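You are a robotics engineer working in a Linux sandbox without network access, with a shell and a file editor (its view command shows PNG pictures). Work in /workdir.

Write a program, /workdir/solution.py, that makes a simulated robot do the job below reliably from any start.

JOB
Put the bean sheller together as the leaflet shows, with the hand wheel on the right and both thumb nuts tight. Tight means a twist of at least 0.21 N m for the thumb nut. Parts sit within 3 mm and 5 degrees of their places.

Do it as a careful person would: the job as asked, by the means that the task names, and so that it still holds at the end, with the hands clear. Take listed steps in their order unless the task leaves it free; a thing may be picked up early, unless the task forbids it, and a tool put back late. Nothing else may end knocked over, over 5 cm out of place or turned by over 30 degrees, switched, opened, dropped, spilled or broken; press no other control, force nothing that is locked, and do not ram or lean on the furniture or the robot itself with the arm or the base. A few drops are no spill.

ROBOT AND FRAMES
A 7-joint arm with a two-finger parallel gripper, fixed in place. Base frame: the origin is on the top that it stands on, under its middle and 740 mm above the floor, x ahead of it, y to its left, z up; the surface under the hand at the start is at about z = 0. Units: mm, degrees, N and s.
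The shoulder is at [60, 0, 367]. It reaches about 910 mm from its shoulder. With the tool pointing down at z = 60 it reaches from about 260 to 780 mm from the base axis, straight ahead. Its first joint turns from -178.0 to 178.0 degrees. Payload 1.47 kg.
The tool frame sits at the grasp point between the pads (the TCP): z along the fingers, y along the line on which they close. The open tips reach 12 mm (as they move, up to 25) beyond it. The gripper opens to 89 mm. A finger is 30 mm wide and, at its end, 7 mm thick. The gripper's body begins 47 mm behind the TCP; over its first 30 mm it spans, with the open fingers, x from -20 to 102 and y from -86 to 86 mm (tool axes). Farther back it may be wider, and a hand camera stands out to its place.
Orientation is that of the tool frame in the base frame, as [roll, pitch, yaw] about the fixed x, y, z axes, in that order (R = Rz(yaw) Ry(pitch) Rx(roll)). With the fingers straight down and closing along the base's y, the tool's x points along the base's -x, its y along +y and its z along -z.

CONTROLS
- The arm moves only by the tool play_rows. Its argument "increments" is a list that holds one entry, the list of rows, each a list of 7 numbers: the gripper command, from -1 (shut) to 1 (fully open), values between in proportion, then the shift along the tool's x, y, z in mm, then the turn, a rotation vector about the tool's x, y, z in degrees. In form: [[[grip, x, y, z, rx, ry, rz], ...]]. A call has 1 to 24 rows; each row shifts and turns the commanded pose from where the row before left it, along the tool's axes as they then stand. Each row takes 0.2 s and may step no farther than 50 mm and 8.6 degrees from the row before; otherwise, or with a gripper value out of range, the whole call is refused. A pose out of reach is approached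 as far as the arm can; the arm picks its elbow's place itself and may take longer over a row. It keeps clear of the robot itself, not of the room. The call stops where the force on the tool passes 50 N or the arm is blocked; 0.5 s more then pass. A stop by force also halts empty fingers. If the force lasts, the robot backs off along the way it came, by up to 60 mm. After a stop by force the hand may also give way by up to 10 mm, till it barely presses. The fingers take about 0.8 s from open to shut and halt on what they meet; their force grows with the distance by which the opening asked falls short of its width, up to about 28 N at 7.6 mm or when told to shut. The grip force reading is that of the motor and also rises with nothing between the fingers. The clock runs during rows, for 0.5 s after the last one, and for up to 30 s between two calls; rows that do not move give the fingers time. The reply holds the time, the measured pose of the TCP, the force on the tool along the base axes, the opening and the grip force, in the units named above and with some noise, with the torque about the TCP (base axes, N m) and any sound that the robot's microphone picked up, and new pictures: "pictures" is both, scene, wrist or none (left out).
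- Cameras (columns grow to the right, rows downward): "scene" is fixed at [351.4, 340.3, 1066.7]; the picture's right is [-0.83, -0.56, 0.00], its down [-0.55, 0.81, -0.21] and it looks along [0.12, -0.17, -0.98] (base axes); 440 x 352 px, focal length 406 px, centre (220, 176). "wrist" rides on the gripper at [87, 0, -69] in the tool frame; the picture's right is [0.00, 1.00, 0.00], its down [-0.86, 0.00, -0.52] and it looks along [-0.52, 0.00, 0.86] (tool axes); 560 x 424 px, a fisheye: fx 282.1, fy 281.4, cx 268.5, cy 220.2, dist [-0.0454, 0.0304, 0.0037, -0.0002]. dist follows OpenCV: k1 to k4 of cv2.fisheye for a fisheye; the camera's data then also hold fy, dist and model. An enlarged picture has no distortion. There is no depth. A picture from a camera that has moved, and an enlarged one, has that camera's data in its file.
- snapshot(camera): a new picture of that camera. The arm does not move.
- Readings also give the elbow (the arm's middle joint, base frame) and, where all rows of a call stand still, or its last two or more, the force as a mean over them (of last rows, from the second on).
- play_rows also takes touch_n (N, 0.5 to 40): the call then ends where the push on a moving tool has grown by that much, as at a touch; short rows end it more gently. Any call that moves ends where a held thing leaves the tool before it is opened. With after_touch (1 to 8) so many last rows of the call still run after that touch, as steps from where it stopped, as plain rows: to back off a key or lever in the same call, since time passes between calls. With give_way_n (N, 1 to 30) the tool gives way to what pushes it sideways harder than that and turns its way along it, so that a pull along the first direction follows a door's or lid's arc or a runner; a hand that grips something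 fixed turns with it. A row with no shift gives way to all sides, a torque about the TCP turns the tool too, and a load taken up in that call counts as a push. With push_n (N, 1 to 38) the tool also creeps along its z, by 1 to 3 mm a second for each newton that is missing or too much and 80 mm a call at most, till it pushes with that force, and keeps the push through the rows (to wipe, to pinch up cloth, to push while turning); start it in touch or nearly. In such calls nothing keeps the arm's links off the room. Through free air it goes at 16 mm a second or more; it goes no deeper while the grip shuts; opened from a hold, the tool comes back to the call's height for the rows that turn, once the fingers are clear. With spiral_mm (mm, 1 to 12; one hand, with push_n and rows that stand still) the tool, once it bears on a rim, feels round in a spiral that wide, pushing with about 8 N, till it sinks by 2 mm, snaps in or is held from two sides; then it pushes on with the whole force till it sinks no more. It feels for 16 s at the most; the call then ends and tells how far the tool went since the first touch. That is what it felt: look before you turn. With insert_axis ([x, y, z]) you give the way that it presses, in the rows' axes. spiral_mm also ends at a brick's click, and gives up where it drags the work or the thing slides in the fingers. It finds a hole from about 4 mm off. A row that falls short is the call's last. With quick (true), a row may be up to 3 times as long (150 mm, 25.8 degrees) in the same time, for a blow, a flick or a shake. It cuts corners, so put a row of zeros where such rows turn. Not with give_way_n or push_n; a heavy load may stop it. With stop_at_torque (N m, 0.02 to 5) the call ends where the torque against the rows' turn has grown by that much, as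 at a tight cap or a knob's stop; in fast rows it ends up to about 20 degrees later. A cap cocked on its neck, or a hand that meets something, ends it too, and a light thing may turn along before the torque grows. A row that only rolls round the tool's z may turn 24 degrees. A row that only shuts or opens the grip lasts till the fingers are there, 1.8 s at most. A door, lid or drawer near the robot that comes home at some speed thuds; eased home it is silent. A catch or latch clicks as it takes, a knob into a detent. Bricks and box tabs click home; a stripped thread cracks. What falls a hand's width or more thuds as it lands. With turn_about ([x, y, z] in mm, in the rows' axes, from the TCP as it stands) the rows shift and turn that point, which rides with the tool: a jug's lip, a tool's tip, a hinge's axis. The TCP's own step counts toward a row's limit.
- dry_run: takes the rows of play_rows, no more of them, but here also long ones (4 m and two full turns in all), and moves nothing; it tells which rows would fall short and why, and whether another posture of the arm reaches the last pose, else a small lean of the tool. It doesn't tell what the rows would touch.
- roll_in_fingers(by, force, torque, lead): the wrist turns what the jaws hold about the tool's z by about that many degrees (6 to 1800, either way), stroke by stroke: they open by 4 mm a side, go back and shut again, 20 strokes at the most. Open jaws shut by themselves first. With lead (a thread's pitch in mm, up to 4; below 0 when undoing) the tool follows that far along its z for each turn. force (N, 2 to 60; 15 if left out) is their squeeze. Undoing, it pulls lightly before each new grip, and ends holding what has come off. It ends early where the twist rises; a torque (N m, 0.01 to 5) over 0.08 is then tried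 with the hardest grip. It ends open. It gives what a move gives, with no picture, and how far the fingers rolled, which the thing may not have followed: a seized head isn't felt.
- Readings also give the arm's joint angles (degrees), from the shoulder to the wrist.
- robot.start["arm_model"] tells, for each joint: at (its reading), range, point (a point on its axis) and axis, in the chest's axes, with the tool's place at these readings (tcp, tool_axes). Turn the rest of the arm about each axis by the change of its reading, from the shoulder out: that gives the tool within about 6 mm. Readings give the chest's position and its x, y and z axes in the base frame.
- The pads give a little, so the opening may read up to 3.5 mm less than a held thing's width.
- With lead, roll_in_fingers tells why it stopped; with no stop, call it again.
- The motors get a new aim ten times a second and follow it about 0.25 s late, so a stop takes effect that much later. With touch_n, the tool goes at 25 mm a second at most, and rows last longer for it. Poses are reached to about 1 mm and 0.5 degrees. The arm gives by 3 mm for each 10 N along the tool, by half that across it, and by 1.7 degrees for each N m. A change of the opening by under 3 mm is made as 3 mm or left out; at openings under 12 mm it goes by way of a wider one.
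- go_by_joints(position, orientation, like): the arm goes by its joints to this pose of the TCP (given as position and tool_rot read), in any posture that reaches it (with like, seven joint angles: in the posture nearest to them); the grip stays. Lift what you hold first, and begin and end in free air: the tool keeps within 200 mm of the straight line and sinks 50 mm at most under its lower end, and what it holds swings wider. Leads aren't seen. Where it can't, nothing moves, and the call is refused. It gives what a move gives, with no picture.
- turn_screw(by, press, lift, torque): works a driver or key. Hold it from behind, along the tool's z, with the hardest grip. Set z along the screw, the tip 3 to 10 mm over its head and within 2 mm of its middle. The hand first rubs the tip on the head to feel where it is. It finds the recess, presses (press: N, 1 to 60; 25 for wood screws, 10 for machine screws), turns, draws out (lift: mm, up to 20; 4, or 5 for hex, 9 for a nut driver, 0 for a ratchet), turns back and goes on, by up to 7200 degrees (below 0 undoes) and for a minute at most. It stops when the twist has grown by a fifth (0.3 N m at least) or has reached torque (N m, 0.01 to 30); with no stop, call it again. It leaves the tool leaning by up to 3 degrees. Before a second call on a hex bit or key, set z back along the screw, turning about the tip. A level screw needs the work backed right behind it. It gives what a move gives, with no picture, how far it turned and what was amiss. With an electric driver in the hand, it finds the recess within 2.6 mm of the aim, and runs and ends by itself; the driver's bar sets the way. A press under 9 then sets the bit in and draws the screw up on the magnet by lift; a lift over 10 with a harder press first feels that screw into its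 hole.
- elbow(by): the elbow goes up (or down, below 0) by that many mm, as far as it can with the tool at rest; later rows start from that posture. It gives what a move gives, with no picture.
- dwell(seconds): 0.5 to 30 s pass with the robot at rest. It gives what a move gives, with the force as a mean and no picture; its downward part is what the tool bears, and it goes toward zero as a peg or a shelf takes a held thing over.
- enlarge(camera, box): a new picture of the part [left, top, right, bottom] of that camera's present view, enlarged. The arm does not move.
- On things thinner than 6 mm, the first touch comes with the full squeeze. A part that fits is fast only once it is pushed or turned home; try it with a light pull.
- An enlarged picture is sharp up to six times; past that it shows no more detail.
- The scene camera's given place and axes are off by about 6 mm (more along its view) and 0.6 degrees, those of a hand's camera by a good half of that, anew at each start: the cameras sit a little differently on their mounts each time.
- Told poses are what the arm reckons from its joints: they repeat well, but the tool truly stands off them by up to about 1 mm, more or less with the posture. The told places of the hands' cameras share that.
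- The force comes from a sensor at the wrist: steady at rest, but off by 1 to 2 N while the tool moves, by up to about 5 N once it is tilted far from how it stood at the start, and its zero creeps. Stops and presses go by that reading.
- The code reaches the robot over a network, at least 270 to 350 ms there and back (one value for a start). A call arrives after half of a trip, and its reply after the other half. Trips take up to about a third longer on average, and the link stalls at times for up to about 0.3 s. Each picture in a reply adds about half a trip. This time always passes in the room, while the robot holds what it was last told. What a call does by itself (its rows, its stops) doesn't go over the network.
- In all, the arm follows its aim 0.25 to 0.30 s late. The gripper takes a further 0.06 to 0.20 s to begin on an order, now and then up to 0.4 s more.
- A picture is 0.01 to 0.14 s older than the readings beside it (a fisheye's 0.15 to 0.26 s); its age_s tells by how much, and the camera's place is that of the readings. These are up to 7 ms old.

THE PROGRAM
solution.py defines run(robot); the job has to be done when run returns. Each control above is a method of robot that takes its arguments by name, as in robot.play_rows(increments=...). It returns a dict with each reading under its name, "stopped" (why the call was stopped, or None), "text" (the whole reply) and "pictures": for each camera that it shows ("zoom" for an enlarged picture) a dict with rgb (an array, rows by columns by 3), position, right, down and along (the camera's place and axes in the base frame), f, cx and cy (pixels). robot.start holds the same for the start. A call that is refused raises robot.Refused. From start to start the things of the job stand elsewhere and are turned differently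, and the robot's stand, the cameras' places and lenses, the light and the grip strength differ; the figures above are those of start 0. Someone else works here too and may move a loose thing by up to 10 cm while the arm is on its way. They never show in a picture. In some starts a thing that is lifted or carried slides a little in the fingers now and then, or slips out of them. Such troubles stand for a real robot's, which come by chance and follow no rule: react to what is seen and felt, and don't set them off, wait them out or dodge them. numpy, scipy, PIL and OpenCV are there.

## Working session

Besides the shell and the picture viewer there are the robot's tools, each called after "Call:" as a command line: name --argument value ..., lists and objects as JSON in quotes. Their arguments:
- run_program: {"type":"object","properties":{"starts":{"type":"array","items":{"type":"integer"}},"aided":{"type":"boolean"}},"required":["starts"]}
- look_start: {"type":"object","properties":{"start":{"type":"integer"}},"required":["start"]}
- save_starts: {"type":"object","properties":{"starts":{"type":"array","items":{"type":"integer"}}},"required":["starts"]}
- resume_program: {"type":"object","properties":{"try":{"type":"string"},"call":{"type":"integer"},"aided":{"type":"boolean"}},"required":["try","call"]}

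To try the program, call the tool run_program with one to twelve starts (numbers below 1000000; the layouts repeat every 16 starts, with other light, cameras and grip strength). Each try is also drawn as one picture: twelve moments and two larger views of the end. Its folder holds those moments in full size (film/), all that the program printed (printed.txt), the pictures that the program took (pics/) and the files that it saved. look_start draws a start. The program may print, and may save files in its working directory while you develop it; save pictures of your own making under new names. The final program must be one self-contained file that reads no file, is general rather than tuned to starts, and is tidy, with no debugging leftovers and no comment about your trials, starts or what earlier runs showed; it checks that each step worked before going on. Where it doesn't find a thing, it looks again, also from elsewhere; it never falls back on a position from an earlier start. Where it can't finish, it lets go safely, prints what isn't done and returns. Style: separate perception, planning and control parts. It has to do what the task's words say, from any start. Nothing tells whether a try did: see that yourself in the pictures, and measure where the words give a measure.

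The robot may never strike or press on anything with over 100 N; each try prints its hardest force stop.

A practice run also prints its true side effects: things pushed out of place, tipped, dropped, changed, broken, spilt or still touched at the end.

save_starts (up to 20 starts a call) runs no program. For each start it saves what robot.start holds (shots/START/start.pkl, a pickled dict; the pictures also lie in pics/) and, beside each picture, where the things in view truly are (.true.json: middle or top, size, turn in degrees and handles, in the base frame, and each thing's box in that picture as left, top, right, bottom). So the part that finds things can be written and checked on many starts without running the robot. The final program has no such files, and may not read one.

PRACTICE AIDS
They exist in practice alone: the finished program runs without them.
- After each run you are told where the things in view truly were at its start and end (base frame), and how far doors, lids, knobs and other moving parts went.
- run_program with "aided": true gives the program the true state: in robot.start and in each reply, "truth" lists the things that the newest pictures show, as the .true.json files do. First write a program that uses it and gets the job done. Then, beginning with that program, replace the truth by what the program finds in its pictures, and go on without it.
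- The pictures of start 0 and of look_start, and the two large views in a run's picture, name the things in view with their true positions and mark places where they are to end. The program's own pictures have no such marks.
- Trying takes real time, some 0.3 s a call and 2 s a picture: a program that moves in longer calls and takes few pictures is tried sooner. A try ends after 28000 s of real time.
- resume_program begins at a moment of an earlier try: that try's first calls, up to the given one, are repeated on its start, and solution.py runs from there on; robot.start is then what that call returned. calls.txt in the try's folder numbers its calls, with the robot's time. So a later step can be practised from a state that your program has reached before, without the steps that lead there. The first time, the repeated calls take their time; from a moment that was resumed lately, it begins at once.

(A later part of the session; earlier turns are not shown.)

```bash
cd /workdir && wc -l src/*.py solution.py && cat lg.sh && ./lg.sh 032 188 "SEAT right thumb" 200 220
```

```text
   176 src/00_head.py
   111 src/10_shapes.py
   206 src/15_parts.py
   214 src/20_vision.py
   122 src/22_fit.py
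   316 src/24_chart.py
    85 src/40_kin.py
   364 src/42_plan.py
   235 src/50_arm.py
   184 src/55_scout.py
   300 src/60_job.py
  2441 solution.py
  4754 total
#!/bin/bash
# lg.sh RUN START [from-regex] [max lines]
grep -vE "SWING|TROUBLE in (bring|find|survey|take_stock|align)|  measure |push_down|calibrate" runs/$1_start$2/log.txt | awk '!/_best/ || /TILT|BAD/' | sed 's/stopped in row [0-9]*: //; s/; the commanded pose is now the measured one//; s/\. / /g; s/  */ /g; s/\[ /[/g; s/leaflets .* frame/frame/; s/ walls.*//; s/'"'"'//g' | awk -v p="${3:-.}" '$0~p{f=1} f' | cut -c1-${5:-220} | head -${4:-60}
#645 p106 SEAT right thumb nut 960.4
#658 p108 pick [562 -110 9.] lean 0 tilt 15 cost 0.8 spare 19 w 27.9 27.2 [-27 21 6 118 19 43 75.]
#660 p109 measure_load [0.1 -0.2 -1.3 0.2 0.2 -0.1] [0.76]
#667 p109 put_down [437 -264 9.] lean 0 tilt 15
#678 p111 pick [437 -264 9.] lean 0 tilt 0 cost 0.2 spare 25 w 27.9 27.2 [-34 12 -1 130 -0 38 120.]
#680 p112 measure_load [0.1 -0.1 -0.5 -0.1 0.3 -0 ] [0.87]
#682 p112 STOP go_by_joints the held thing left the tool [0.9, 2.3, -0.3] [425.3, -115.3, 192.8] 0.0
#682 p112 SOUND thud
#720 p124 inspect [0.9 0.6 1.5 -0.3 -0.1 -0 ] 0.16 []
#748 p133 _best thumb nut 3 [400 -136 8.] 0.73 0.90 0.63 t1 | 0.56 0.89 0.63 t180 | 0.56 0.90 0.63 t179 -> t180 2 1 -1 -0 180 TILT {name: thumb nut, centre: [398.0, -137.0, 9.0], size: [28.0, 28.0, 18.0], yaw: -116.0, ti
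#748 p133 survey 1135.4 lacking [] frame 1 1 0 1 0 kept 1 clutter 203 227
#759 p135 pick [400 -136 9.] lean 180 tilt 0 cost 0.3 spare 11 w 27.9 27.5 [-21 -3 -1 150 -0 33 -6.]
#761 p136 measure_load [0.9 -0 -1.9 0.2 -1.3 0 ] [0.51, 0.52, 0.51]
#768 p136 put_down [437 -264 9.] lean 180 tilt 1
#779 p138 pick [436 -263 9.] lean 180 tilt 0 cost 0.2 spare 25 w 27.9 27.2 [-36 13 1 130 0 36 -120.]
#781 p139 measure_load [1.5 0.4 -2.1 0.1 -1.7 0 ] [0.54, 0.55, 0.56]
#788 p139 put_down [437 -264 9.] lean 180 tilt 2
#799 p141 pick [436 -263 9.] lean 180 tilt 0 cost 0.0 spare 25 w 27.9 27.2 [-35 13 -0 130 -0 36 30.]
#801 p142 measure_load [2.2 -0.3 -2.1 0.2 -1.4 -0.1] [0.57, 0.57, 0.56]
#808 p142 put_down [437 -264 9.] lean 180 tilt 2
#819 p144 pick [435 -263 9.] lean 180 tilt 0 cost 0.3 spare 25 w 27.9 27.2 [-35 13 0 130 0 36 150.]
#821 p145 measure_load [1.5 0.1 -1.2 0.3 -2.8 0 ] [0.47, 0.49, 0.49]
#828 p145 put_down [437 -264 9.] lean 180 tilt 3
#839 p147 pick [437 -264 9.] lean 180 tilt 0 cost 0.0 spare 25 w 27.9 26.8 [-35 13 -0 130 0 37 30.]
#840 p147 SOUND thud
#840 p147 TROUBLE in measure_load the thumb nut slipped out of the fingers
#841 p147 STOP play_rows the held thing left the tool [0.1, -0.6, 0.1] [437.0, -264.2, 164.2] 0.0
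#879 p159 inspect [-0 0 4.2 -2.3 0.1 -0 ] 0.16 []
#898 p165 survey 1418.1 lacking [] frame [288 118 63.] z-axis 1.0 kept 1 clutter 206 172
#909 p167 pick [422 -218 8.] lean 179 tilt 1 cost 0.2 spare 25 w 27.9 27.5 [-27 6 -4 139 2 34 117.]
#911 p168 measure_load [1.9 -0.6 -2.6 -0.6 -2 -0.1] [0.53, 0.53, 0.53]
#918 p168 put_down [437 -264 9.] lean 180 tilt 2
#920 p168 END 1468.2 cpu 125 MB 395
```

```bash
cd /workdir && cat src/60_job.py
```

```text
# --------------------------------------------------------------------------
# The job
# --------------------------------------------------------------------------

class Job:
    ATTEMPTS, SEARCHES = 14, 3
    FIRM_PUSH = 42.0
    SNUG, TIGHT_ENOUGH, TIGHT = 0.12, 0.26, 0.33  # N m
    FEELING_OFFSETS = [(0, 0), (0, 0), (0.8, 0), (-0.8, 0), (0, 1), (0, -1), (1.6, 0), (-1.6, 0)]

    def __init__(self, robot):
        self.arm, self.world = Arm(robot), World()
        self.scout = Scout(self.arm, self.world)
        self.in_doubt, self.tried = True, []
        self.mishaps = (Trouble, robot.Refused, ValueError, IndexError, cv2.error)

    def assemble(self):
        """Build the parts in, in the leaflet's order, and return the seats that are not done."""
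        for done, seat in enumerate(SEATS):
            if not self.fill(seat):
                return SEATS[done:]
        return []

    def fill(self, seat):
        """Try to get a part into a seat, taking stock after each mishap, and tell whether it is there."""
        searches = 0
        for _ in range(self.ATTEMPTS):
            try:
                if self.in_doubt:
                    self.take_stock(seat)
                if seat not in self.world.built:
                    self.bring(seat)
                if seat in self.world.built:
                    self.secure(seat)
                    return True
            except self.mishaps as mishap:
                print(f"{seat.name}: {mishap}")
                self.in_doubt, searches = True, searches + isinstance(mishap, Lost)
                if searches == self.SEARCHES:
                    break
        return False

    def take_stock(self, seat):
        """Get the hand empty and see how things stand."""
        self.back_out()
        with suppress(Trouble):
            self.put_down()
        self.scout.survey(seat)
        self.put_down()
        self.in_doubt = False

    def back_out(self):
        """Go straight up to where the hand is free to travel."""
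        self.arm.rise_to(raised(self.arm.aim, self.arm.opening, self.world.load)[2, 3])

    # Moving a part

    def bring(self, seat):
        """Take a part to its seat or, if none lies well for that, lay one down in a better way."""
        world = self.world
        transfer = plan_transfer(world, seat, self.tried)
        if transfer is None:
            world.things, self.tried = [thing for thing in world.things if thing.kind is not seat.kind], []
            raise Trouble(f"no {seat.kind.name} is within reach")
        self.tried.append((transfer.load.grip, transfer.thing.middle))
        self.pick(transfer.thing, transfer.load, transfer.pick)
        self.scout.measure_load()
        self.back_out()
        if transfer.place is None:
            self.put_down()
        else:
            self.build_in(seat, transfer.place)

    def pick(self, thing, load, planned):
        arm, world, name, as_planned = self.arm, self.world, thing.kind.name, inverse(thing.place)

        def following(tool):
            return thing.place @ as_planned @ tool

        travel(arm, world, planned.joints)
        world.things.remove(thing)
        arm.open_to(load.grip.opening + min(1.5 * planned.spare, 7))
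        self.scout.measure(thing)
        try:
            arm.line(following(planned.near))
            self.scout.measure(thing)
            if not arm.line(following(planned.tool), 10, touch_n=5):
                raise Trouble(f"the hand met something on its way to the {name}")
            arm.shut()
            if not -4.5 < arm.opening - load.grip.width < 2.5:
                arm.open_to(max(arm.opening + 5, load.grip.opening))
                raise Trouble(f"the fingers missed the {name}")
            world.load = load
            if not arm.line(shift(z=LIFT) @ following(planned.tool), 6) and arm.stopped and holds(arm, load):
                self.let_go()
                raise Trouble(f"the {name} does not come free")
        finally:
            arm.line(following(planned.hover))
        check_load(arm, world)

    def let_go(self):
        self.arm.open_to(self.world.load.grip.opening)
        self.world.load = None

    def put_down(self):
        """Put what the hand holds, if anything, on a free spot of the table."""
        arm, world, load = self.arm, self.world, self.world.load
        if load is None:
            return
        planned = plan_putting_down(world, arm.tool)
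        if planned is None:
            raise Trouble(f"there is no room to put the {load.kind.name} down")
        travel(arm, world, planned.joints)
        arm.line(planned.near)
        if arm.line(shift(z=6) @ planned.tool, 10, touch_n=4):
            arm.feel_down_to(planned.tool[2, 3] - 14)
        place, kept = arm.tool @ load.place, holds(arm, load)
        self.let_go()
        arm.line(planned.hover)
        if not kept:
            raise Trouble(f"the {load.kind.name} slipped out of the fingers")
        world.things.append(Thing(load.kind, shift(z=-load.kind.shape.lowest(place)) @ place))

    # Building a part in

    def build_in(self, seat, place):
        """Lower the held part to its pose `place` in the frame, feeling about if it does not enter."""
        arm, world = self.arm, self.world
        travel(arm, world, self.way_in(seat, place).joints)
        self.scout.measure_load()
        self.scout.measure(world.frame)
        arm.line(self.way_in(seat, place).hover)
        if not arm.line(shift(z=seat.entry + 6) @ self.seated_tool(place), 10, touch_n=5):
            check_load(arm, world)
            raise Trouble(f"the {seat.kind.name} met something on its way in")
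        aside = 0.0
        for offset in self.FEELING_OFFSETS:
            self.scout.align()
            self.way_in(seat, place)
            if seat.kind is BEARING:
                entered, aside = self.slide_in(seat, place, aside)
            else:
                entered = self.lower(seat, self.seated_tool(shift(*offset) @ place))
            check_load(arm, world)
            if entered:
                self.let_go()
                world.built[seat] = place
                return self.back_out()
            arm.rise_to(self.seated_tool(place)[2, 3] + seat.entry + 6)
        raise Trouble(f"the {seat.kind.name} does not go in")

    def way_in(self, seat, place):
        found = seat_station(Room(self.world, grace=2.5), self.world.frame.place @ place, self.world.load, seat)
        if not found:
            raise Trouble(f"the {seat.kind.name} can't go in as it is held")
        return found

    def seated_tool(self, place):
        return self.world.frame.place @ place @ inverse(self.world.load.place)

    def lower(self, seat, seated):
        """Go down towards the tool's pose for the seated part, and tell whether the part went in."""
        arm = self.arm
        arm.sink_to(shift(z=seat.entry + 1) @ seated, self.world.load.place[:3, 3], (0.4, 0.4))
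        arm.feel_down_to(seated[2, 3] - 1.5)
        return arm.tool[2, 3] - seated[2, 3] < seat.entered

    def slide_in(self, seat, place, aside):
        """Push a bearing into its slot, `aside` mm along the frame from where the pictures put that.

        Its flanges have half a millimetre of play on the posts. One that lands on a post stalls and bears
        off the middle; the result then is False, with the offset to try next.
        """
        arm, frame = self.arm, self.world.frame.place
        seated, mouth = self.seated_tool(shift(aside) @ place), carry(frame @ place, seat.entry * Z)
        arm.sink_to(shift(z=seat.entry - 2) @ seated, self.world.load.place[:3, 3], (0.25, 0.7))
        arm.tare(readings=3)
        depths, levers, stalled = [0.0] * 3, [], False
        while depths[-1] < 11 and len(levers) < 25 and not stalled:
            arm.push_on(1.5, 0.5)
            depths.append(seated[2, 3] + seat.entry - arm.tool[2, 3])
            levers.append(arm.lever(mouth) @ frame[:3, 0])
            stalled = arm.push[2] > self.FIRM_PUSH or arm.push[2] > 27 and depths[-1] - depths[-4] < 0.45
        arm.ease_off()
        if not stalled:
            self.scout.measure_load()
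            seated = self.seated_tool(place)
            if arm.tool[2, 3] - seated[2, 3] < seat.entered:
                deepest = deepest_push(Room(self.world), seated, self.world.load)
                arm.push_down(seated[2, 3] + deepest, self.FIRM_PUSH, slowly_below=seated[2, 3] + 6)
                arm.ease_off()
                return True, aside
        return False, np.clip(aside + np.clip(0.09 * np.mean(levers[-4:]), -0.5, 0.5), -1.5, 1.5)

    def secure(self, seat):
        """See that a part sits right, after pressing it home or tightening it if it needs that."""
        found, height = self.inspect(seat)
        if seat.kind is NUT and height < seat.entered:
            self.tighten(seat)
            found, height = self.inspect(seat)
        elif seat.kind is BEARING and 1.2 < height < seat.entry - 3:
            self.press_home(seat, height)
            found, height = self.inspect(seat)
        if height > max(seat.entered, 4):
            del self.world.built[seat]
            self.world.things.append(Thing(seat.kind, found))
        if height > 2.8:
            raise Trouble(f"it stands {height:.0f} mm too high")

    def inspect(self, seat):
        """The pose of the part in a seat, and how high it stands over its place."""
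        world, middle = self.world, seat.kind.shape.middle
        fit = self.scout.inspect(seat, world.built[seat])
        if fit.support < seat.shown:
            del world.built[seat]
            raise Trouble("it is not in its place")
        return fit.place, (carry(fit.place, middle) - carry(world.frame.place @ world.built[seat], middle))[2]

    def press_home(self, seat, height):
        arm, world = self.arm, self.world
        found = press_station(Room(world, seat), world.frame.place @ world.built[seat], arm.joints)
        if not found:
            raise Trouble("the fingers can't reach it to press it")
        travel(arm, world, found.joints)
        arm.open_to(PRESS_OPENING)
        ready = shift(z=max(height, seat.entry - BEARING_HEIGHT) + 2) @ found.tool
        arm.line(shift(z=6) @ ready, 10, touch_n=5)
        arm.sink_to(ready, tip_reach(PRESS_OPENING) * Z, (0.4, 1.0))
        arm.feel_down_to(found.tool[2, 3] - 3)
        arm.push_down(found.tool[2, 3] - 3, self.FIRM_PUSH, slowly_below=found.tool[2, 3] + 5)
        arm.ease_off()
        arm.open_to(PRESS_OPENING + 6)
        self.back_out()
        arm.open_to(30)

    # Tightening a nut

    def tighten(self, seat):
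        arm, world = self.arm, self.world
        start, sweep = plan_strokes(Room(world), world.frame.place @ seat.place)
        if not start:
            raise Trouble("the fingers can't reach it to turn it")
        travel(arm, world, start.joints)
        arm.open_to(NUT_OPENING)
        if not arm.line(start.tool, 5, touch_n=5):
            raise Trouble("the fingers do not go round it")
        snug = False
        for _ in range(int(3600 / sweep) + 6):
            arm.tare()
            arm.shut()
            if arm.opening < 20:
                break
            if snug:
                twist_held = self.draw_up(sweep)
                snug = twist_held > self.SNUG / 2
                if twist_held >= self.TIGHT_ENOUGH:
                    arm.open_to(NUT_OPENING)
                    return self.back_out()
            else:
                snug = not arm.roll(sweep, 1.3 * sweep / 360, stop_at_torque=self.SNUG)
            arm.open_to(NUT_OPENING)
            arm.roll_back(start.tool)
        arm.open_to(NUT_OPENING)
        raise Trouble("it does not get tight")

    def draw_up(self, sweep):
        """Turn on in small steps until the nut is tight, and return the greatest twist that it held."""
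        most = 0.0
        for _ in range(min(int(sweep / 3), 16)):
            self.arm.roll(3)
            most = max(most, self.arm.push[5])
            if most >= self.TIGHT:
                break
        return most

    # Leaving

    def withdraw(self):
        """Put down what is still held, if need be on whatever is under it, and take the hand well clear."""
        arm = self.arm
        self.back_out()
        with suppress(*self.mishaps):
            self.put_down()
        if self.world.load:
            arm.feel_down_to(0)
            self.let_go()
            self.back_out()
        arm.rise_to(arm.aim[2, 3] + 100)


def run(robot):
    job = Job(robot)
    undone = job.assemble()
    job.withdraw()
    if undone:
        print("Not done:", ", ".join(seat.name for seat in undone))
    else:
        print("The bean sheller is assembled and both thumb nuts are tight.")
```

```bash
cd /workdir && cat src/00_head.py src/10_shapes.py src/15_parts.py
```

```text
"""Assemble the bean sheller.

The file has five parts: geometry, the parts' shapes, perception, planning and
control; the job itself comes last. Units are mm, degrees and N, and a pose is
a 4 x 4 matrix in the base frame unless a name says otherwise.
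"""
import copy
import itertools
from contextlib import suppress
from dataclasses import dataclass, field, replace
from functools import cached_property, lru_cache, partial

import cv2
import numpy as np
from scipy.spatial import ConvexHull
from scipy.spatial.transform import Rotation


# --------------------------------------------------------------------------
# Geometry
# --------------------------------------------------------------------------

X, Y, Z = np.eye(3)


def pose(position=(0, 0, 0), rotation=None):
    matrix = np.eye(4)
    matrix[:3, 3] = position
    if rotation is not None:
        matrix[:3, :3] = rotation
    return matrix


def shift(x=0.0, y=0.0, z=0.0):
    return pose((x, y, z))


def turn(axis, degrees):
    """The pose that turns about a unit axis through the origin."""
    return pose(rotation=cv2.Rodrigues(np.radians(degrees) * np.asarray(axis, float))[0])


def twist(vector):
    """The pose for a small shift (mm) and rotation vector (radians)."""
    return pose(vector[:3], cv2.Rodrigues(np.array(vector[3:], float))[0])


def inverse(matrix):
    return pose(-matrix[:3, :3].T @ matrix[:3, 3], matrix[:3, :3].T)


def carry(matrix, points):
    return np.asarray(points, float) @ matrix[:3, :3].T + matrix[:3, 3]


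def unit(vectors):
    return vectors / np.maximum(np.linalg.norm(vectors, axis=-1, keepdims=True), 1e-9)


def rotation_vector(matrix):
    return Rotation.from_matrix(matrix[:3, :3]).as_rotvec()


def angle_between(a, b):
    return float(np.degrees(np.arccos(np.clip(unit(a) @ unit(b), -1, 1))))


def heading(vector):
    return float(np.degrees(np.arctan2(vector[1], vector[0])))


def wrap(degrees):
    return (degrees + 180) % 360 - 180


def blend(start, end, share):
    """The pose that lies the given share of the way from start to end."""
    swing = rotation_vector(inverse(start) @ end) * share
    return pose(start[:3, 3] + (end[:3, 3] - start[:3, 3]) * share,
                start[:3, :3] @ cv2.Rodrigues(swing)[0])


def box(x, y, z):
    return np.array(list(itertools.product(x, y, z)), float)


def prism(x, outline):
    """An outline in the y-z plane drawn out along x."""
    return np.array([(a, b, c) for a in x for b, c in outline], float)


def lathe(profile, axis, sides=32):
    """A round body about the x or z axis from (place along the axis, radius) pairs."""
    angles = np.arange(sides) * 2 * np.pi / sides
    points = np.array([(radius * np.cos(a), radius * np.sin(a), along)
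                       for along, radius in profile for a in angles])
    return points[:, [2, 0, 1]] if axis == "x" else points


def circle(centre, radius):
    return lathe([(0, radius)], "z", 20) + centre


def surface_points(pieces, spacing):
    """Points strewn over the faces of convex pieces, their corners among them."""
    points = []
    for corners in pieces:
        for triangle in corners[ConvexHull(corners).simplices]:
            count = int(np.linalg.norm(triangle - np.roll(triangle, 1, 0), axis=1).max() / spacing) + 1
            shares = np.array([(i, j, count - i - j) for i in range(count + 1) for j in range(count + 1 - i)])
            points.append(shares @ triangle / count)
    points = np.vstack(points)
    _, distinct = np.unique(np.round(points / spacing).astype(int), axis=0, return_index=True)
    return np.vstack([points[distinct]] + list(pieces))


class Shape:
    """A union of convex pieces, each of one colour, with lines drawn on it."""

    def __init__(self, pieces, marks=()):
        self.pieces = [corners for _, corners in pieces]
        self.colours = [colour for colour, _ in pieces]
        self.corners = np.vstack(self.pieces + list(marks))
        self.low, self.high = self.corners.min(0), self.corners.max(0)
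        self.middle = (self.low + self.high) / 2
        self.radius = float(np.linalg.norm(self.corners - self.middle, axis=1).max())
        planes, self.first_plane, edges, normals, base = [], [], [], [], 0
        for corners in self.pieces:
            hull = ConvexHull(corners)
            self.first_plane.append(len(planes))
            _, distinct = np.unique(hull.equations.round(4) + 0.0, axis=0, return_index=True)
            planes.extend(hull.equations[distinct])
            for face, neighbours in enumerate(hull.neighbors):
                for corner, other in enumerate(neighbours):
                    sides = hull.equations[[face, other], :3]
                    if face < other and sides[0] @ sides[1] < 0.9999:
                        edges.append(base + np.delete(hull.simplices[face], corner))
                        normals.append(sides)
            base += len(corners)
        self.drawn = np.arange(len(edges) + sum(map(len, marks))) >= len(edges)
        for loop in marks:
            edges.extend(base + np.array([i, (i + 1) % len(loop)]) for i in range(len(loop)))
            normals.extend([(Z, Z)] * len(loop))
            base += len(loop)
        self.planes, self.edges, self.edge_normals = map(np.array, (planes, edges, normals))
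        self.sharp = np.einsum("ij,ij->i", *self.edge_normals.transpose(1, 0, 2)) < 0.8

    @cached_property
    def skin(self):
        return surface_points(self.pieces, 6)

    @cached_property
    def wires(self):
        """Points along the lines between each piece's corners, for a lens that bends them."""
        shares = np.linspace(0, 1, 7)[:, None, None, None]
        return [corners if len(corners) > 16 else (corners * shares + corners[:, None] * (1 - shares)).reshape(-1, 3)
                for corners in self.pieces]

    def lowest(self, place):
        return float(carry(place, self.corners)[:, 2].min())

    def cast(self, origin, rays):
        """How far along each ray the shape is met (inf for a miss), and the normal there."""
        slope = rays @ self.planes[:, :3].T
        height = self.planes[:, :3] @ origin + self.planes[:, 3]
        reach = -height / np.where(np.abs(slope) < 1e-12, 1e-12, slope)
        entries = np.where(slope < 0, reach, -np.inf)
        enter = np.maximum.reduceat(entries, self.first_plane, axis=1)
        leave = np.minimum.reduceat(np.where(slope < 0, np.inf, reach), self.first_plane, axis=1)
        depth = np.where((enter < leave) & (enter > 0), enter, np.inf).min(1)
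        return depth, self.planes[np.abs(entries - np.nan_to_num(depth, posinf=0)[:, None]).argmin(1), :3]

    def distance(self, points):
        """A lower bound of each point's distance from the shape; below 0 inside."""
        heights = points @ self.planes[:, :3].T + self.planes[:, 3]
        return np.maximum.reduceat(heights, self.first_plane, axis=1).min(1)


# --------------------------------------------------------------------------
# The shapes of the parts and of the robot
# --------------------------------------------------------------------------

# In the frame's own axes x runs along the rollers to the hand wheel, y to the back.
BASE_TOP, SOCKET_FLOOR, SLOT_FLOOR, POST_TOP, NUT_FLOOR, STUD_TOP = 13.1, 14.0, 43.8, 101.2, 113.0, 125.0
POST_X, SLOT_Y, STUD_Y, SOCKET_Y = 60.5, 10.2, 30.0, -30.1
BEARING_HEIGHT, SHAFT_HEIGHT = 28.0, 19.0
GUARD_TOP, GUARD_HOLE_Y = 13.7, 17.1


def frame_shape():
    pieces = [("green", box((-95, 95), (-60, 60), (0, BASE_TOP)))]
    for side in (-1, 1):
        x = (side * POST_X - 4.9, side * POST_X + 4.9)
        pieces.append(("green", box(x, (SLOT_Y - 25.1, SLOT_Y + 25.1), (BASE_TOP, SLOT_FLOOR))))
        for way in (-1, 1):
            post = [(12.5, SLOT_FLOOR), (25.1, SLOT_FLOOR), (25.1, POST_TOP), (14.5, POST_TOP), (12.5, POST_TOP - 3)]
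            pieces.append(("green", prism(x, [(SLOT_Y + way * y, z) for y, z in post])))
        stud = lathe([(POST_TOP, 3), (STUD_TOP - 1, 3), (STUD_TOP, 2)], "z", 12)
        pieces.append(("steel", stud + (side * POST_X, STUD_Y, 0)))
        pieces.append(("green", box((side * 29, side * 34), (SOCKET_Y - 17, SOCKET_Y + 17), (BASE_TOP, 26.6))))
        pieces.append(("green", box((-29, 29), (SOCKET_Y + side * 12, SOCKET_Y + side * 17), (BASE_TOP, 26.6))))
    label = box((-89.9, -43.3), (-52.3, -36.2), (BASE_TOP,))[[0, 1, 3, 2]]
    return Shape(pieces, [label])


def bearing_shape():
    pieces = []
    for x, wide, foot in (((-9.55, -5.6), 17.1, 12.5), ((5.6, 9.55), 17.1, 12.5), ((-5.6, 5.6), 12.05, 11.7)):
        pieces.append(("brass", prism(x, [(-foot, 0), (foot, 0), (wide, 14), (-wide, 14)])))
        for way in (-1, 1):
            ear = [(5.5, 14), (wide, 14), (wide, BEARING_HEIGHT), (7, BEARING_HEIGHT), (5.5, BEARING_HEIGHT - 2)]
            pieces.append(("brass", prism(x, [(way * y, z) for y, z in ear])))
    return Shape(pieces)


def roller_shape(colour, wheel):
    pieces = [("steel", lathe([(-72, 5), (74 if wheel else 72, 5)], "x", 12)),
              (colour, lathe([(-50, 11.6), (-48, 13.55), (48, 13.55), (50, 11.6)], "x", 24))]
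    if wheel:
        pieces.append(("black", lathe([(74, 29.5), (76.4, 31.9), (85.6, 31.9), (88, 29.5)], "x")))
    return Shape(pieces)


def chute_shape():
    pieces = [box((-28, 28), (-11.1, 11.1), (0, 13.6)), box((-19.7, 19.7), (-6.1, 6.1), (13.6, 58)),
              box((-30.1, 30.1), (-22.1, 22.1), (58, 61))]
    pieces += [box((side * 26.2, side * 30.1), (-22.1, 22.1), (61, 73)) for side in (-1, 1)]
    return Shape([("grey", piece) for piece in pieces])


def guard_shape():
    pieces = [box((-72, 72), (-27.5, 27.5), (7, GUARD_TOP)), box((-27.6, 27.6), (-9.6, 4.6), (GUARD_TOP, 36))]
    pieces += [box((side * 50.8, side * 70), (-26, 26), (0, 7)) for side in (-1, 1)]
    holes = [circle((side * POST_X, GUARD_HOLE_Y, GUARD_TOP), 3.7) for side in (-1, 1)]
    return Shape([("green", piece) for piece in pieces], holes)


def nut_shape():
    return Shape([("black", lathe([(5.8, 13.95), (18, 13.95)], "z")), ("black", lathe([(0, 8), (5.8, 8)], "z", 20))],
                 [circle((0, 0, 18), 3.4)])


def rest_shape():
    pieces = [box((-70, 70), (-62, 62), (0, 4))]
    for side in (-1, 1):
        x = (side * 53, side * 63)
        pieces.append(box(x, (-54, 54), (4, 31)))
        pieces += [box(x, (y - 3, y + 3), (31, 39)) for y in (-45.5, -26.5, 26.5, 45.5)]
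    return Shape([("brown", piece) for piece in pieces])


def leaflet_shape():
    return Shape([("white", prism((-210, 210), [(-96.5, 2), (-94, 0), (57, 263), (54.5, 265)])),
                  ("white", box((-210, 210), (-96.5, 96.5), (0, 3)))])


def tip_reach(opening):
    """How far the finger tips stand beyond the TCP; the linkage swings them forward as they close."""
    return float(np.sqrt(54.7 ** 2 - (opening / 2 - 7.5) ** 2) - 29.2)


def finger_pieces(opening):
    half, tip = opening / 2, tip_reach(opening)
    link = [(half + 6, tip - 42), (half + 16, tip - 38), (half + 36, tip - 58), (min(half + 52, 87), tip - 70),
            (min(half + 52, 87), tip - 82), (50, -92), (12, -47)]
    pieces = []
    for side in (-1, 1):
        pieces += [box((-15.5, 15.5), (side * half, side * (half + 7)), (tip - 42, tip)),
                   box((-8.5, 8.5), (side * (half + 7), side * (half + 13.5)), (tip - 45, tip - 9)),
                   prism((-15, 15), [(side * y, z) for y, z in link])]
    return pieces


@lru_cache(maxsize=None)
def hand_shape(opening):
    return Shape([("black", piece) for piece in finger_pieces(opening) + [HAND_BODY]])


HAND_BODY = np.vstack([box((-22, 22), (-51, 51), (-47,)), box((-37, 37), (-51, 51), (-130, -150))])
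HAND_FITTINGS = [box((-59, -30), (-19, 19), (-122, -82)), box((72, 114), (-20, 20), (-106, -62)),
                 np.vstack([box((30,), (-8, 8), (-136, -112)), box((80,), (-8, 8), (-106, -84))]),
                 lathe([(-290, 48), (-150, 48)], "z", 12)]
STAND = Shape([("black", box((-139, 139), (-137, 214), (68, 101))),
               ("grey", lathe([(0, 125), (68, 125)], "z", 16)),
               ("black", lathe([(101, 48), (1100, 48)], "z", 12) + (-100, 165, 0))])
ARM_BASE = Shape([("white", lathe([(101, 68), (430, 68)], "z", 16) + (60, 0, 0))])
ROBOT_BASE = [(STAND, np.eye(4)), (ARM_BASE, np.eye(4))]


# --------------------------------------------------------------------------
# The parts: how they lie, how they can be held and where they belong
# --------------------------------------------------------------------------

@dataclass(eq=False)
class Grip:
    """The tool's pose in a part's frame. Only a grip that `fits` serves to build the part in."""
    tool: np.ndarray
    width: float
    cost: float
    fits: bool

    @property
    def opening(self):
        """The least opening at which the fingers are clear of the part."""
        return self.width + 7


def grips_about(centre, closing, width, depths, leans=(-60, -45, -30, -20, -10, 0, 10, 20, 30, 45, 60), cost=0.0):
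    """Grips that close along one axis, from above or leaning, with the tips this far past the centre."""
    down = unit(closing * closing[2] - Z) if abs(closing[2]) < 0.99 else X
    upright = pose(rotation=np.array([np.cross(closing, down), closing, down]).T)
    return [Grip(pose(centre) @ upright @ turn(Y, lean) @ turn(Z, flip) @ shift(z=depth - tip_reach(width)),
                 width, cost + 0.6 * rank, True)
            for rank, depth in enumerate(depths) for lean in leans for flip in (0, 180)]


def grips_round(centre, closing, width, depths=(4, -1, -5)):
    """Grips from all round one axis, also with a corner of the pads, to pick a fallen part up."""
    return [Grip(grip.tool @ shift(aside), width, grip.cost + 1.5 + abs(aside) / 9, False)
            for grip in grips_about(centre, closing, width, depths, range(-180, 180, 15)) for aside in (0, -9, 9)]


def attitudes(pitches, spin=0):
    """Rotations that sample how a part may lean, if it looks alike again after `spin` degrees about its z."""
    return [turn(Y, pitch) @ turn(Z, yaw) for pitch in pitches
            for yaw in np.linspace(0, spin, max(int(spin / 22 * np.sin(np.radians(pitch))), 1), endpoint=False)]


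@dataclass(eq=False)
class Kind:
    """A sort of thing. It is `alike` under some rotations, may have any of the `tumbled` attitudes after
    a fall, and stays put on the table in the `resting` ones, of which the first is the upright one."""
    name: str
    shape: Shape
    colour: str
    grips: list = field(default_factory=list)
    alike: list = field(default_factory=lambda: [np.eye(4)])
    tumbled: list = field(default_factory=list)
    resting: list = field(default_factory=lambda: [np.eye(4)])
    cradled: list = field(default_factory=list)

    def angle_apart(self, one, other):
        """The least turn, in degrees, between two poses of the part."""
        trace = max(np.sum(one[:3, :3] * (other @ same)[:3, :3]) for same in self.alike)
        return np.degrees(np.arccos(np.clip((trace - 1) / 2, -1, 1)))

    def turned(self, place, axis, degrees):
        """A pose turned about an axis of the base through the part's middle."""
        middle = carry(place, self.shape.middle)
        return pose(middle) @ turn(axis, degrees) @ pose(-middle) @ place

    def lying(self, attitude):
        """The pose on the table, with its middle over the origin, for a rotation of the shape."""
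        middle = carry(attitude, self.shape.middle)
        return shift(-middle[0], -middle[1], -self.shape.lowest(attitude)) @ attitude


def roller_kind(name, colour, wheel):
    grips = []
    for roll in (0, -20, 20, -40, 40):
        closing = turn(X, roll)[:3, 1]
        for x in (18, 0, -18):
            grips += grips_about((x, 0, 0), closing, 27.1, (7, 2), cost=abs(x - 18 * wheel) / 12)
        for x in (-38, 38):
            grips += [replace(grip, fits=False) for grip in grips_about((x, 0, 0), closing, 27.1, (7, 2), cost=5)]
    ends = (0,) if wheel else (0, 180)
    alike = [turn(X, roll) @ turn(Z, end) for end in ends for roll in (0, -20, 20, -40, 40)]
    return Kind(name, roller_shape(colour, wheel), colour, grips, alike, attitudes(range(-90, 91, 15)),
                [turn(Y, -8.4 * wheel)], [shift(z=36)])


def nut_grips():
    """Only a grip along its axis fits, since the wrist has to turn it."""
    grips = []
    for closing in (turn(Z, yaw)[:3, 0] for yaw in range(0, 180, 30)):
        grips += grips_about((0, 0, 12), closing, 27.9, (5, -1), (0,)) + grips_round((0, 0, 12), closing, 27.9, (5, 0))
    return grips


END_FOR_END = [np.eye(4), turn(Z, 180)]
ALL_PITCHES = np.arange(0, 181, 22.5)
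FRAME = Kind("frame", frame_shape(), "green")
REST = Kind("roller rest", rest_shape(), "brown", alike=END_FOR_END)
LEAFLET = Kind("leaflet", leaflet_shape(), "white")
BEARING = Kind("bearing", bearing_shape(), "brass",
               grips_about((0, 0, 20), X, 19.1, (4, 0)) + grips_round((0, 0, 15), X, 19.1)
               + grips_round((0, 0, 19), Y, 34.2) + grips_round((0, 0, 14), Z, 28),
               END_FOR_END, attitudes(ALL_PITCHES, 180), [np.eye(4), turn(X, 68), turn(Y, 90), turn(X, 180)])
DRIVE_ROLLER = roller_kind("drive roller", "black", wheel=True)
PRESSURE_ROLLER = roller_kind("pressure roller", "cream", wheel=False)
CHUTE = Kind("chute", chute_shape(), "grey",
             grips_about((0, 0, 66), X, 60.2, (7,)) + grips_round((0, 0, 64), X, 60.2, (7, 0))
             + grips_round((0, 0, 36), X, 39.4, (4,)) + grips_round((0, 0, 36), Y, 12.2, (4,))
             + grips_round((0, 0, 7), X, 56, (4,)) + grips_round((0, 0, 66), Y, 44.2, (0, -15)),
             END_FOR_END, attitudes(ALL_PITCHES, 180), [np.eye(4), turn(X, 79.3), turn(Y, 87.9), turn(X, 180)])
GUARD = Kind("guard", guard_shape(), "green",
             grips_about((0, -2.5, 27), Y, 13.9, (9, 3, -1))
             + grips_about((0, -2.5, 27), X, 55.8, (9, 3, -1), cost=0.5)
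             + [grip for x in (-48, 0, 48) for grip in grips_round((x, 0, 10), Y, 55, (4,))],
             tumbled=attitudes(ALL_PITCHES, 360))
NUT = Kind("thumb nut", nut_shape(), "black", nut_grips(), [turn(Z, yaw) for yaw in range(0, 360, 30)],
           attitudes(range(0, 181, 15)), [np.eye(4), turn(X, 90), turn(X, 180)])


@dataclass(eq=False)
class Seat:
    """Where a part belongs in the frame, and heights over that: where it starts to enter, under which it
    has surely entered, and to which the hand must be able to bring it, leaning no more than `steepest`.
    The seat counts as filled if a picture bears out the share `shown` of the part's edges."""
    name: str
    kind: Kind
    place: np.ndarray
    entry: float
    entered: float = 2.0
    release: float = 0.0
    steepest: float = 50.0
    shown: float = 0.45


def bearing_seats(name, floor):
    entry = POST_TOP - floor
    return [Seat(f"{side} {name} bearing", BEARING, shift(x, SLOT_Y, floor), entry,
                 entered=entry - 7, release=entry - 19, steepest=25.0, shown=0.6)
            for side, x in (("left", -POST_X), ("right", POST_X))]


def roller_seat(kind, floor):
    return Seat(kind.name, kind, shift(0, SLOT_Y, floor + SHAFT_HEIGHT), 23.0, 3.0)


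UPPER_FLOOR = SLOT_FLOOR + BEARING_HEIGHT
SEATS = [*bearing_seats("lower", SLOT_FLOOR), roller_seat(DRIVE_ROLLER, SLOT_FLOOR),
         *bearing_seats("upper", UPPER_FLOOR), roller_seat(PRESSURE_ROLLER, UPPER_FLOOR),
         Seat("chute", CHUTE, shift(0, SOCKET_Y, SOCKET_FLOOR), 13.0),
         Seat("guard", GUARD, shift(0, STUD_Y - GUARD_HOLE_Y, POST_TOP), STUD_TOP - POST_TOP),
         *[Seat(f"{side} thumb nut", NUT, shift(x, STUD_Y, NUT_FLOOR), STUD_TOP - NUT_FLOOR, 9.0)
           for side, x in (("left", -POST_X), ("right", POST_X))]]


@dataclass(eq=False)
class Thing:
    kind: Kind
    place: np.ndarray

    @property
    def middle(self):
        return carry(self.place, self.kind.shape.middle)

    @property
    def body(self):
        return self.kind.shape, self.place


@dataclass
class Load:
    """A part in the fingers, with its pose in the tool's frame."""
    kind: Kind
    place: np.ndarray
    grip: Grip


@dataclass
class World:
    """What is known: loose things, built-in parts, other clutter, the table, the walls and what the hand holds."""
    things: list = field(default_factory=list)
    built: dict = field(default_factory=dict)
    clutter: list = field(default_factory=list)
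    table_edges: list = field(default_factory=list)
    walls: list = field(default_factory=list)
    load: Load = None

    def of_kind(self, kind):
        return [thing for thing in self.things if thing.kind is kind]

    @property
    def frame(self):
        return self.of_kind(FRAME)[0]

    def riders(self, frame, without=None):
        """Shapes and poses of the built-in parts, for a pose of the frame."""
        return [(seat.kind.shape, frame @ place) for seat, place in self.built.items() if seat is not without]

    def built_bodies(self, without=None):
        return self.riders(self.frame.place, without) if self.built else []

    def lacking(self, kind):
        """How many things of a kind are still to be found."""
        wanted = sum(seat.kind is kind and seat not in self.built for seat in SEATS) if kind.grips else 1
        return wanted - len(self.of_kind(kind)) - bool(self.load and self.load.kind is kind)

    def bodies(self, without=None):
        """Shapes and poses of all things and built-in parts, but for one thing or the part in one seat."""
        return [thing.body for thing in self.things if thing is not without] + self.built_bodies(without)
```

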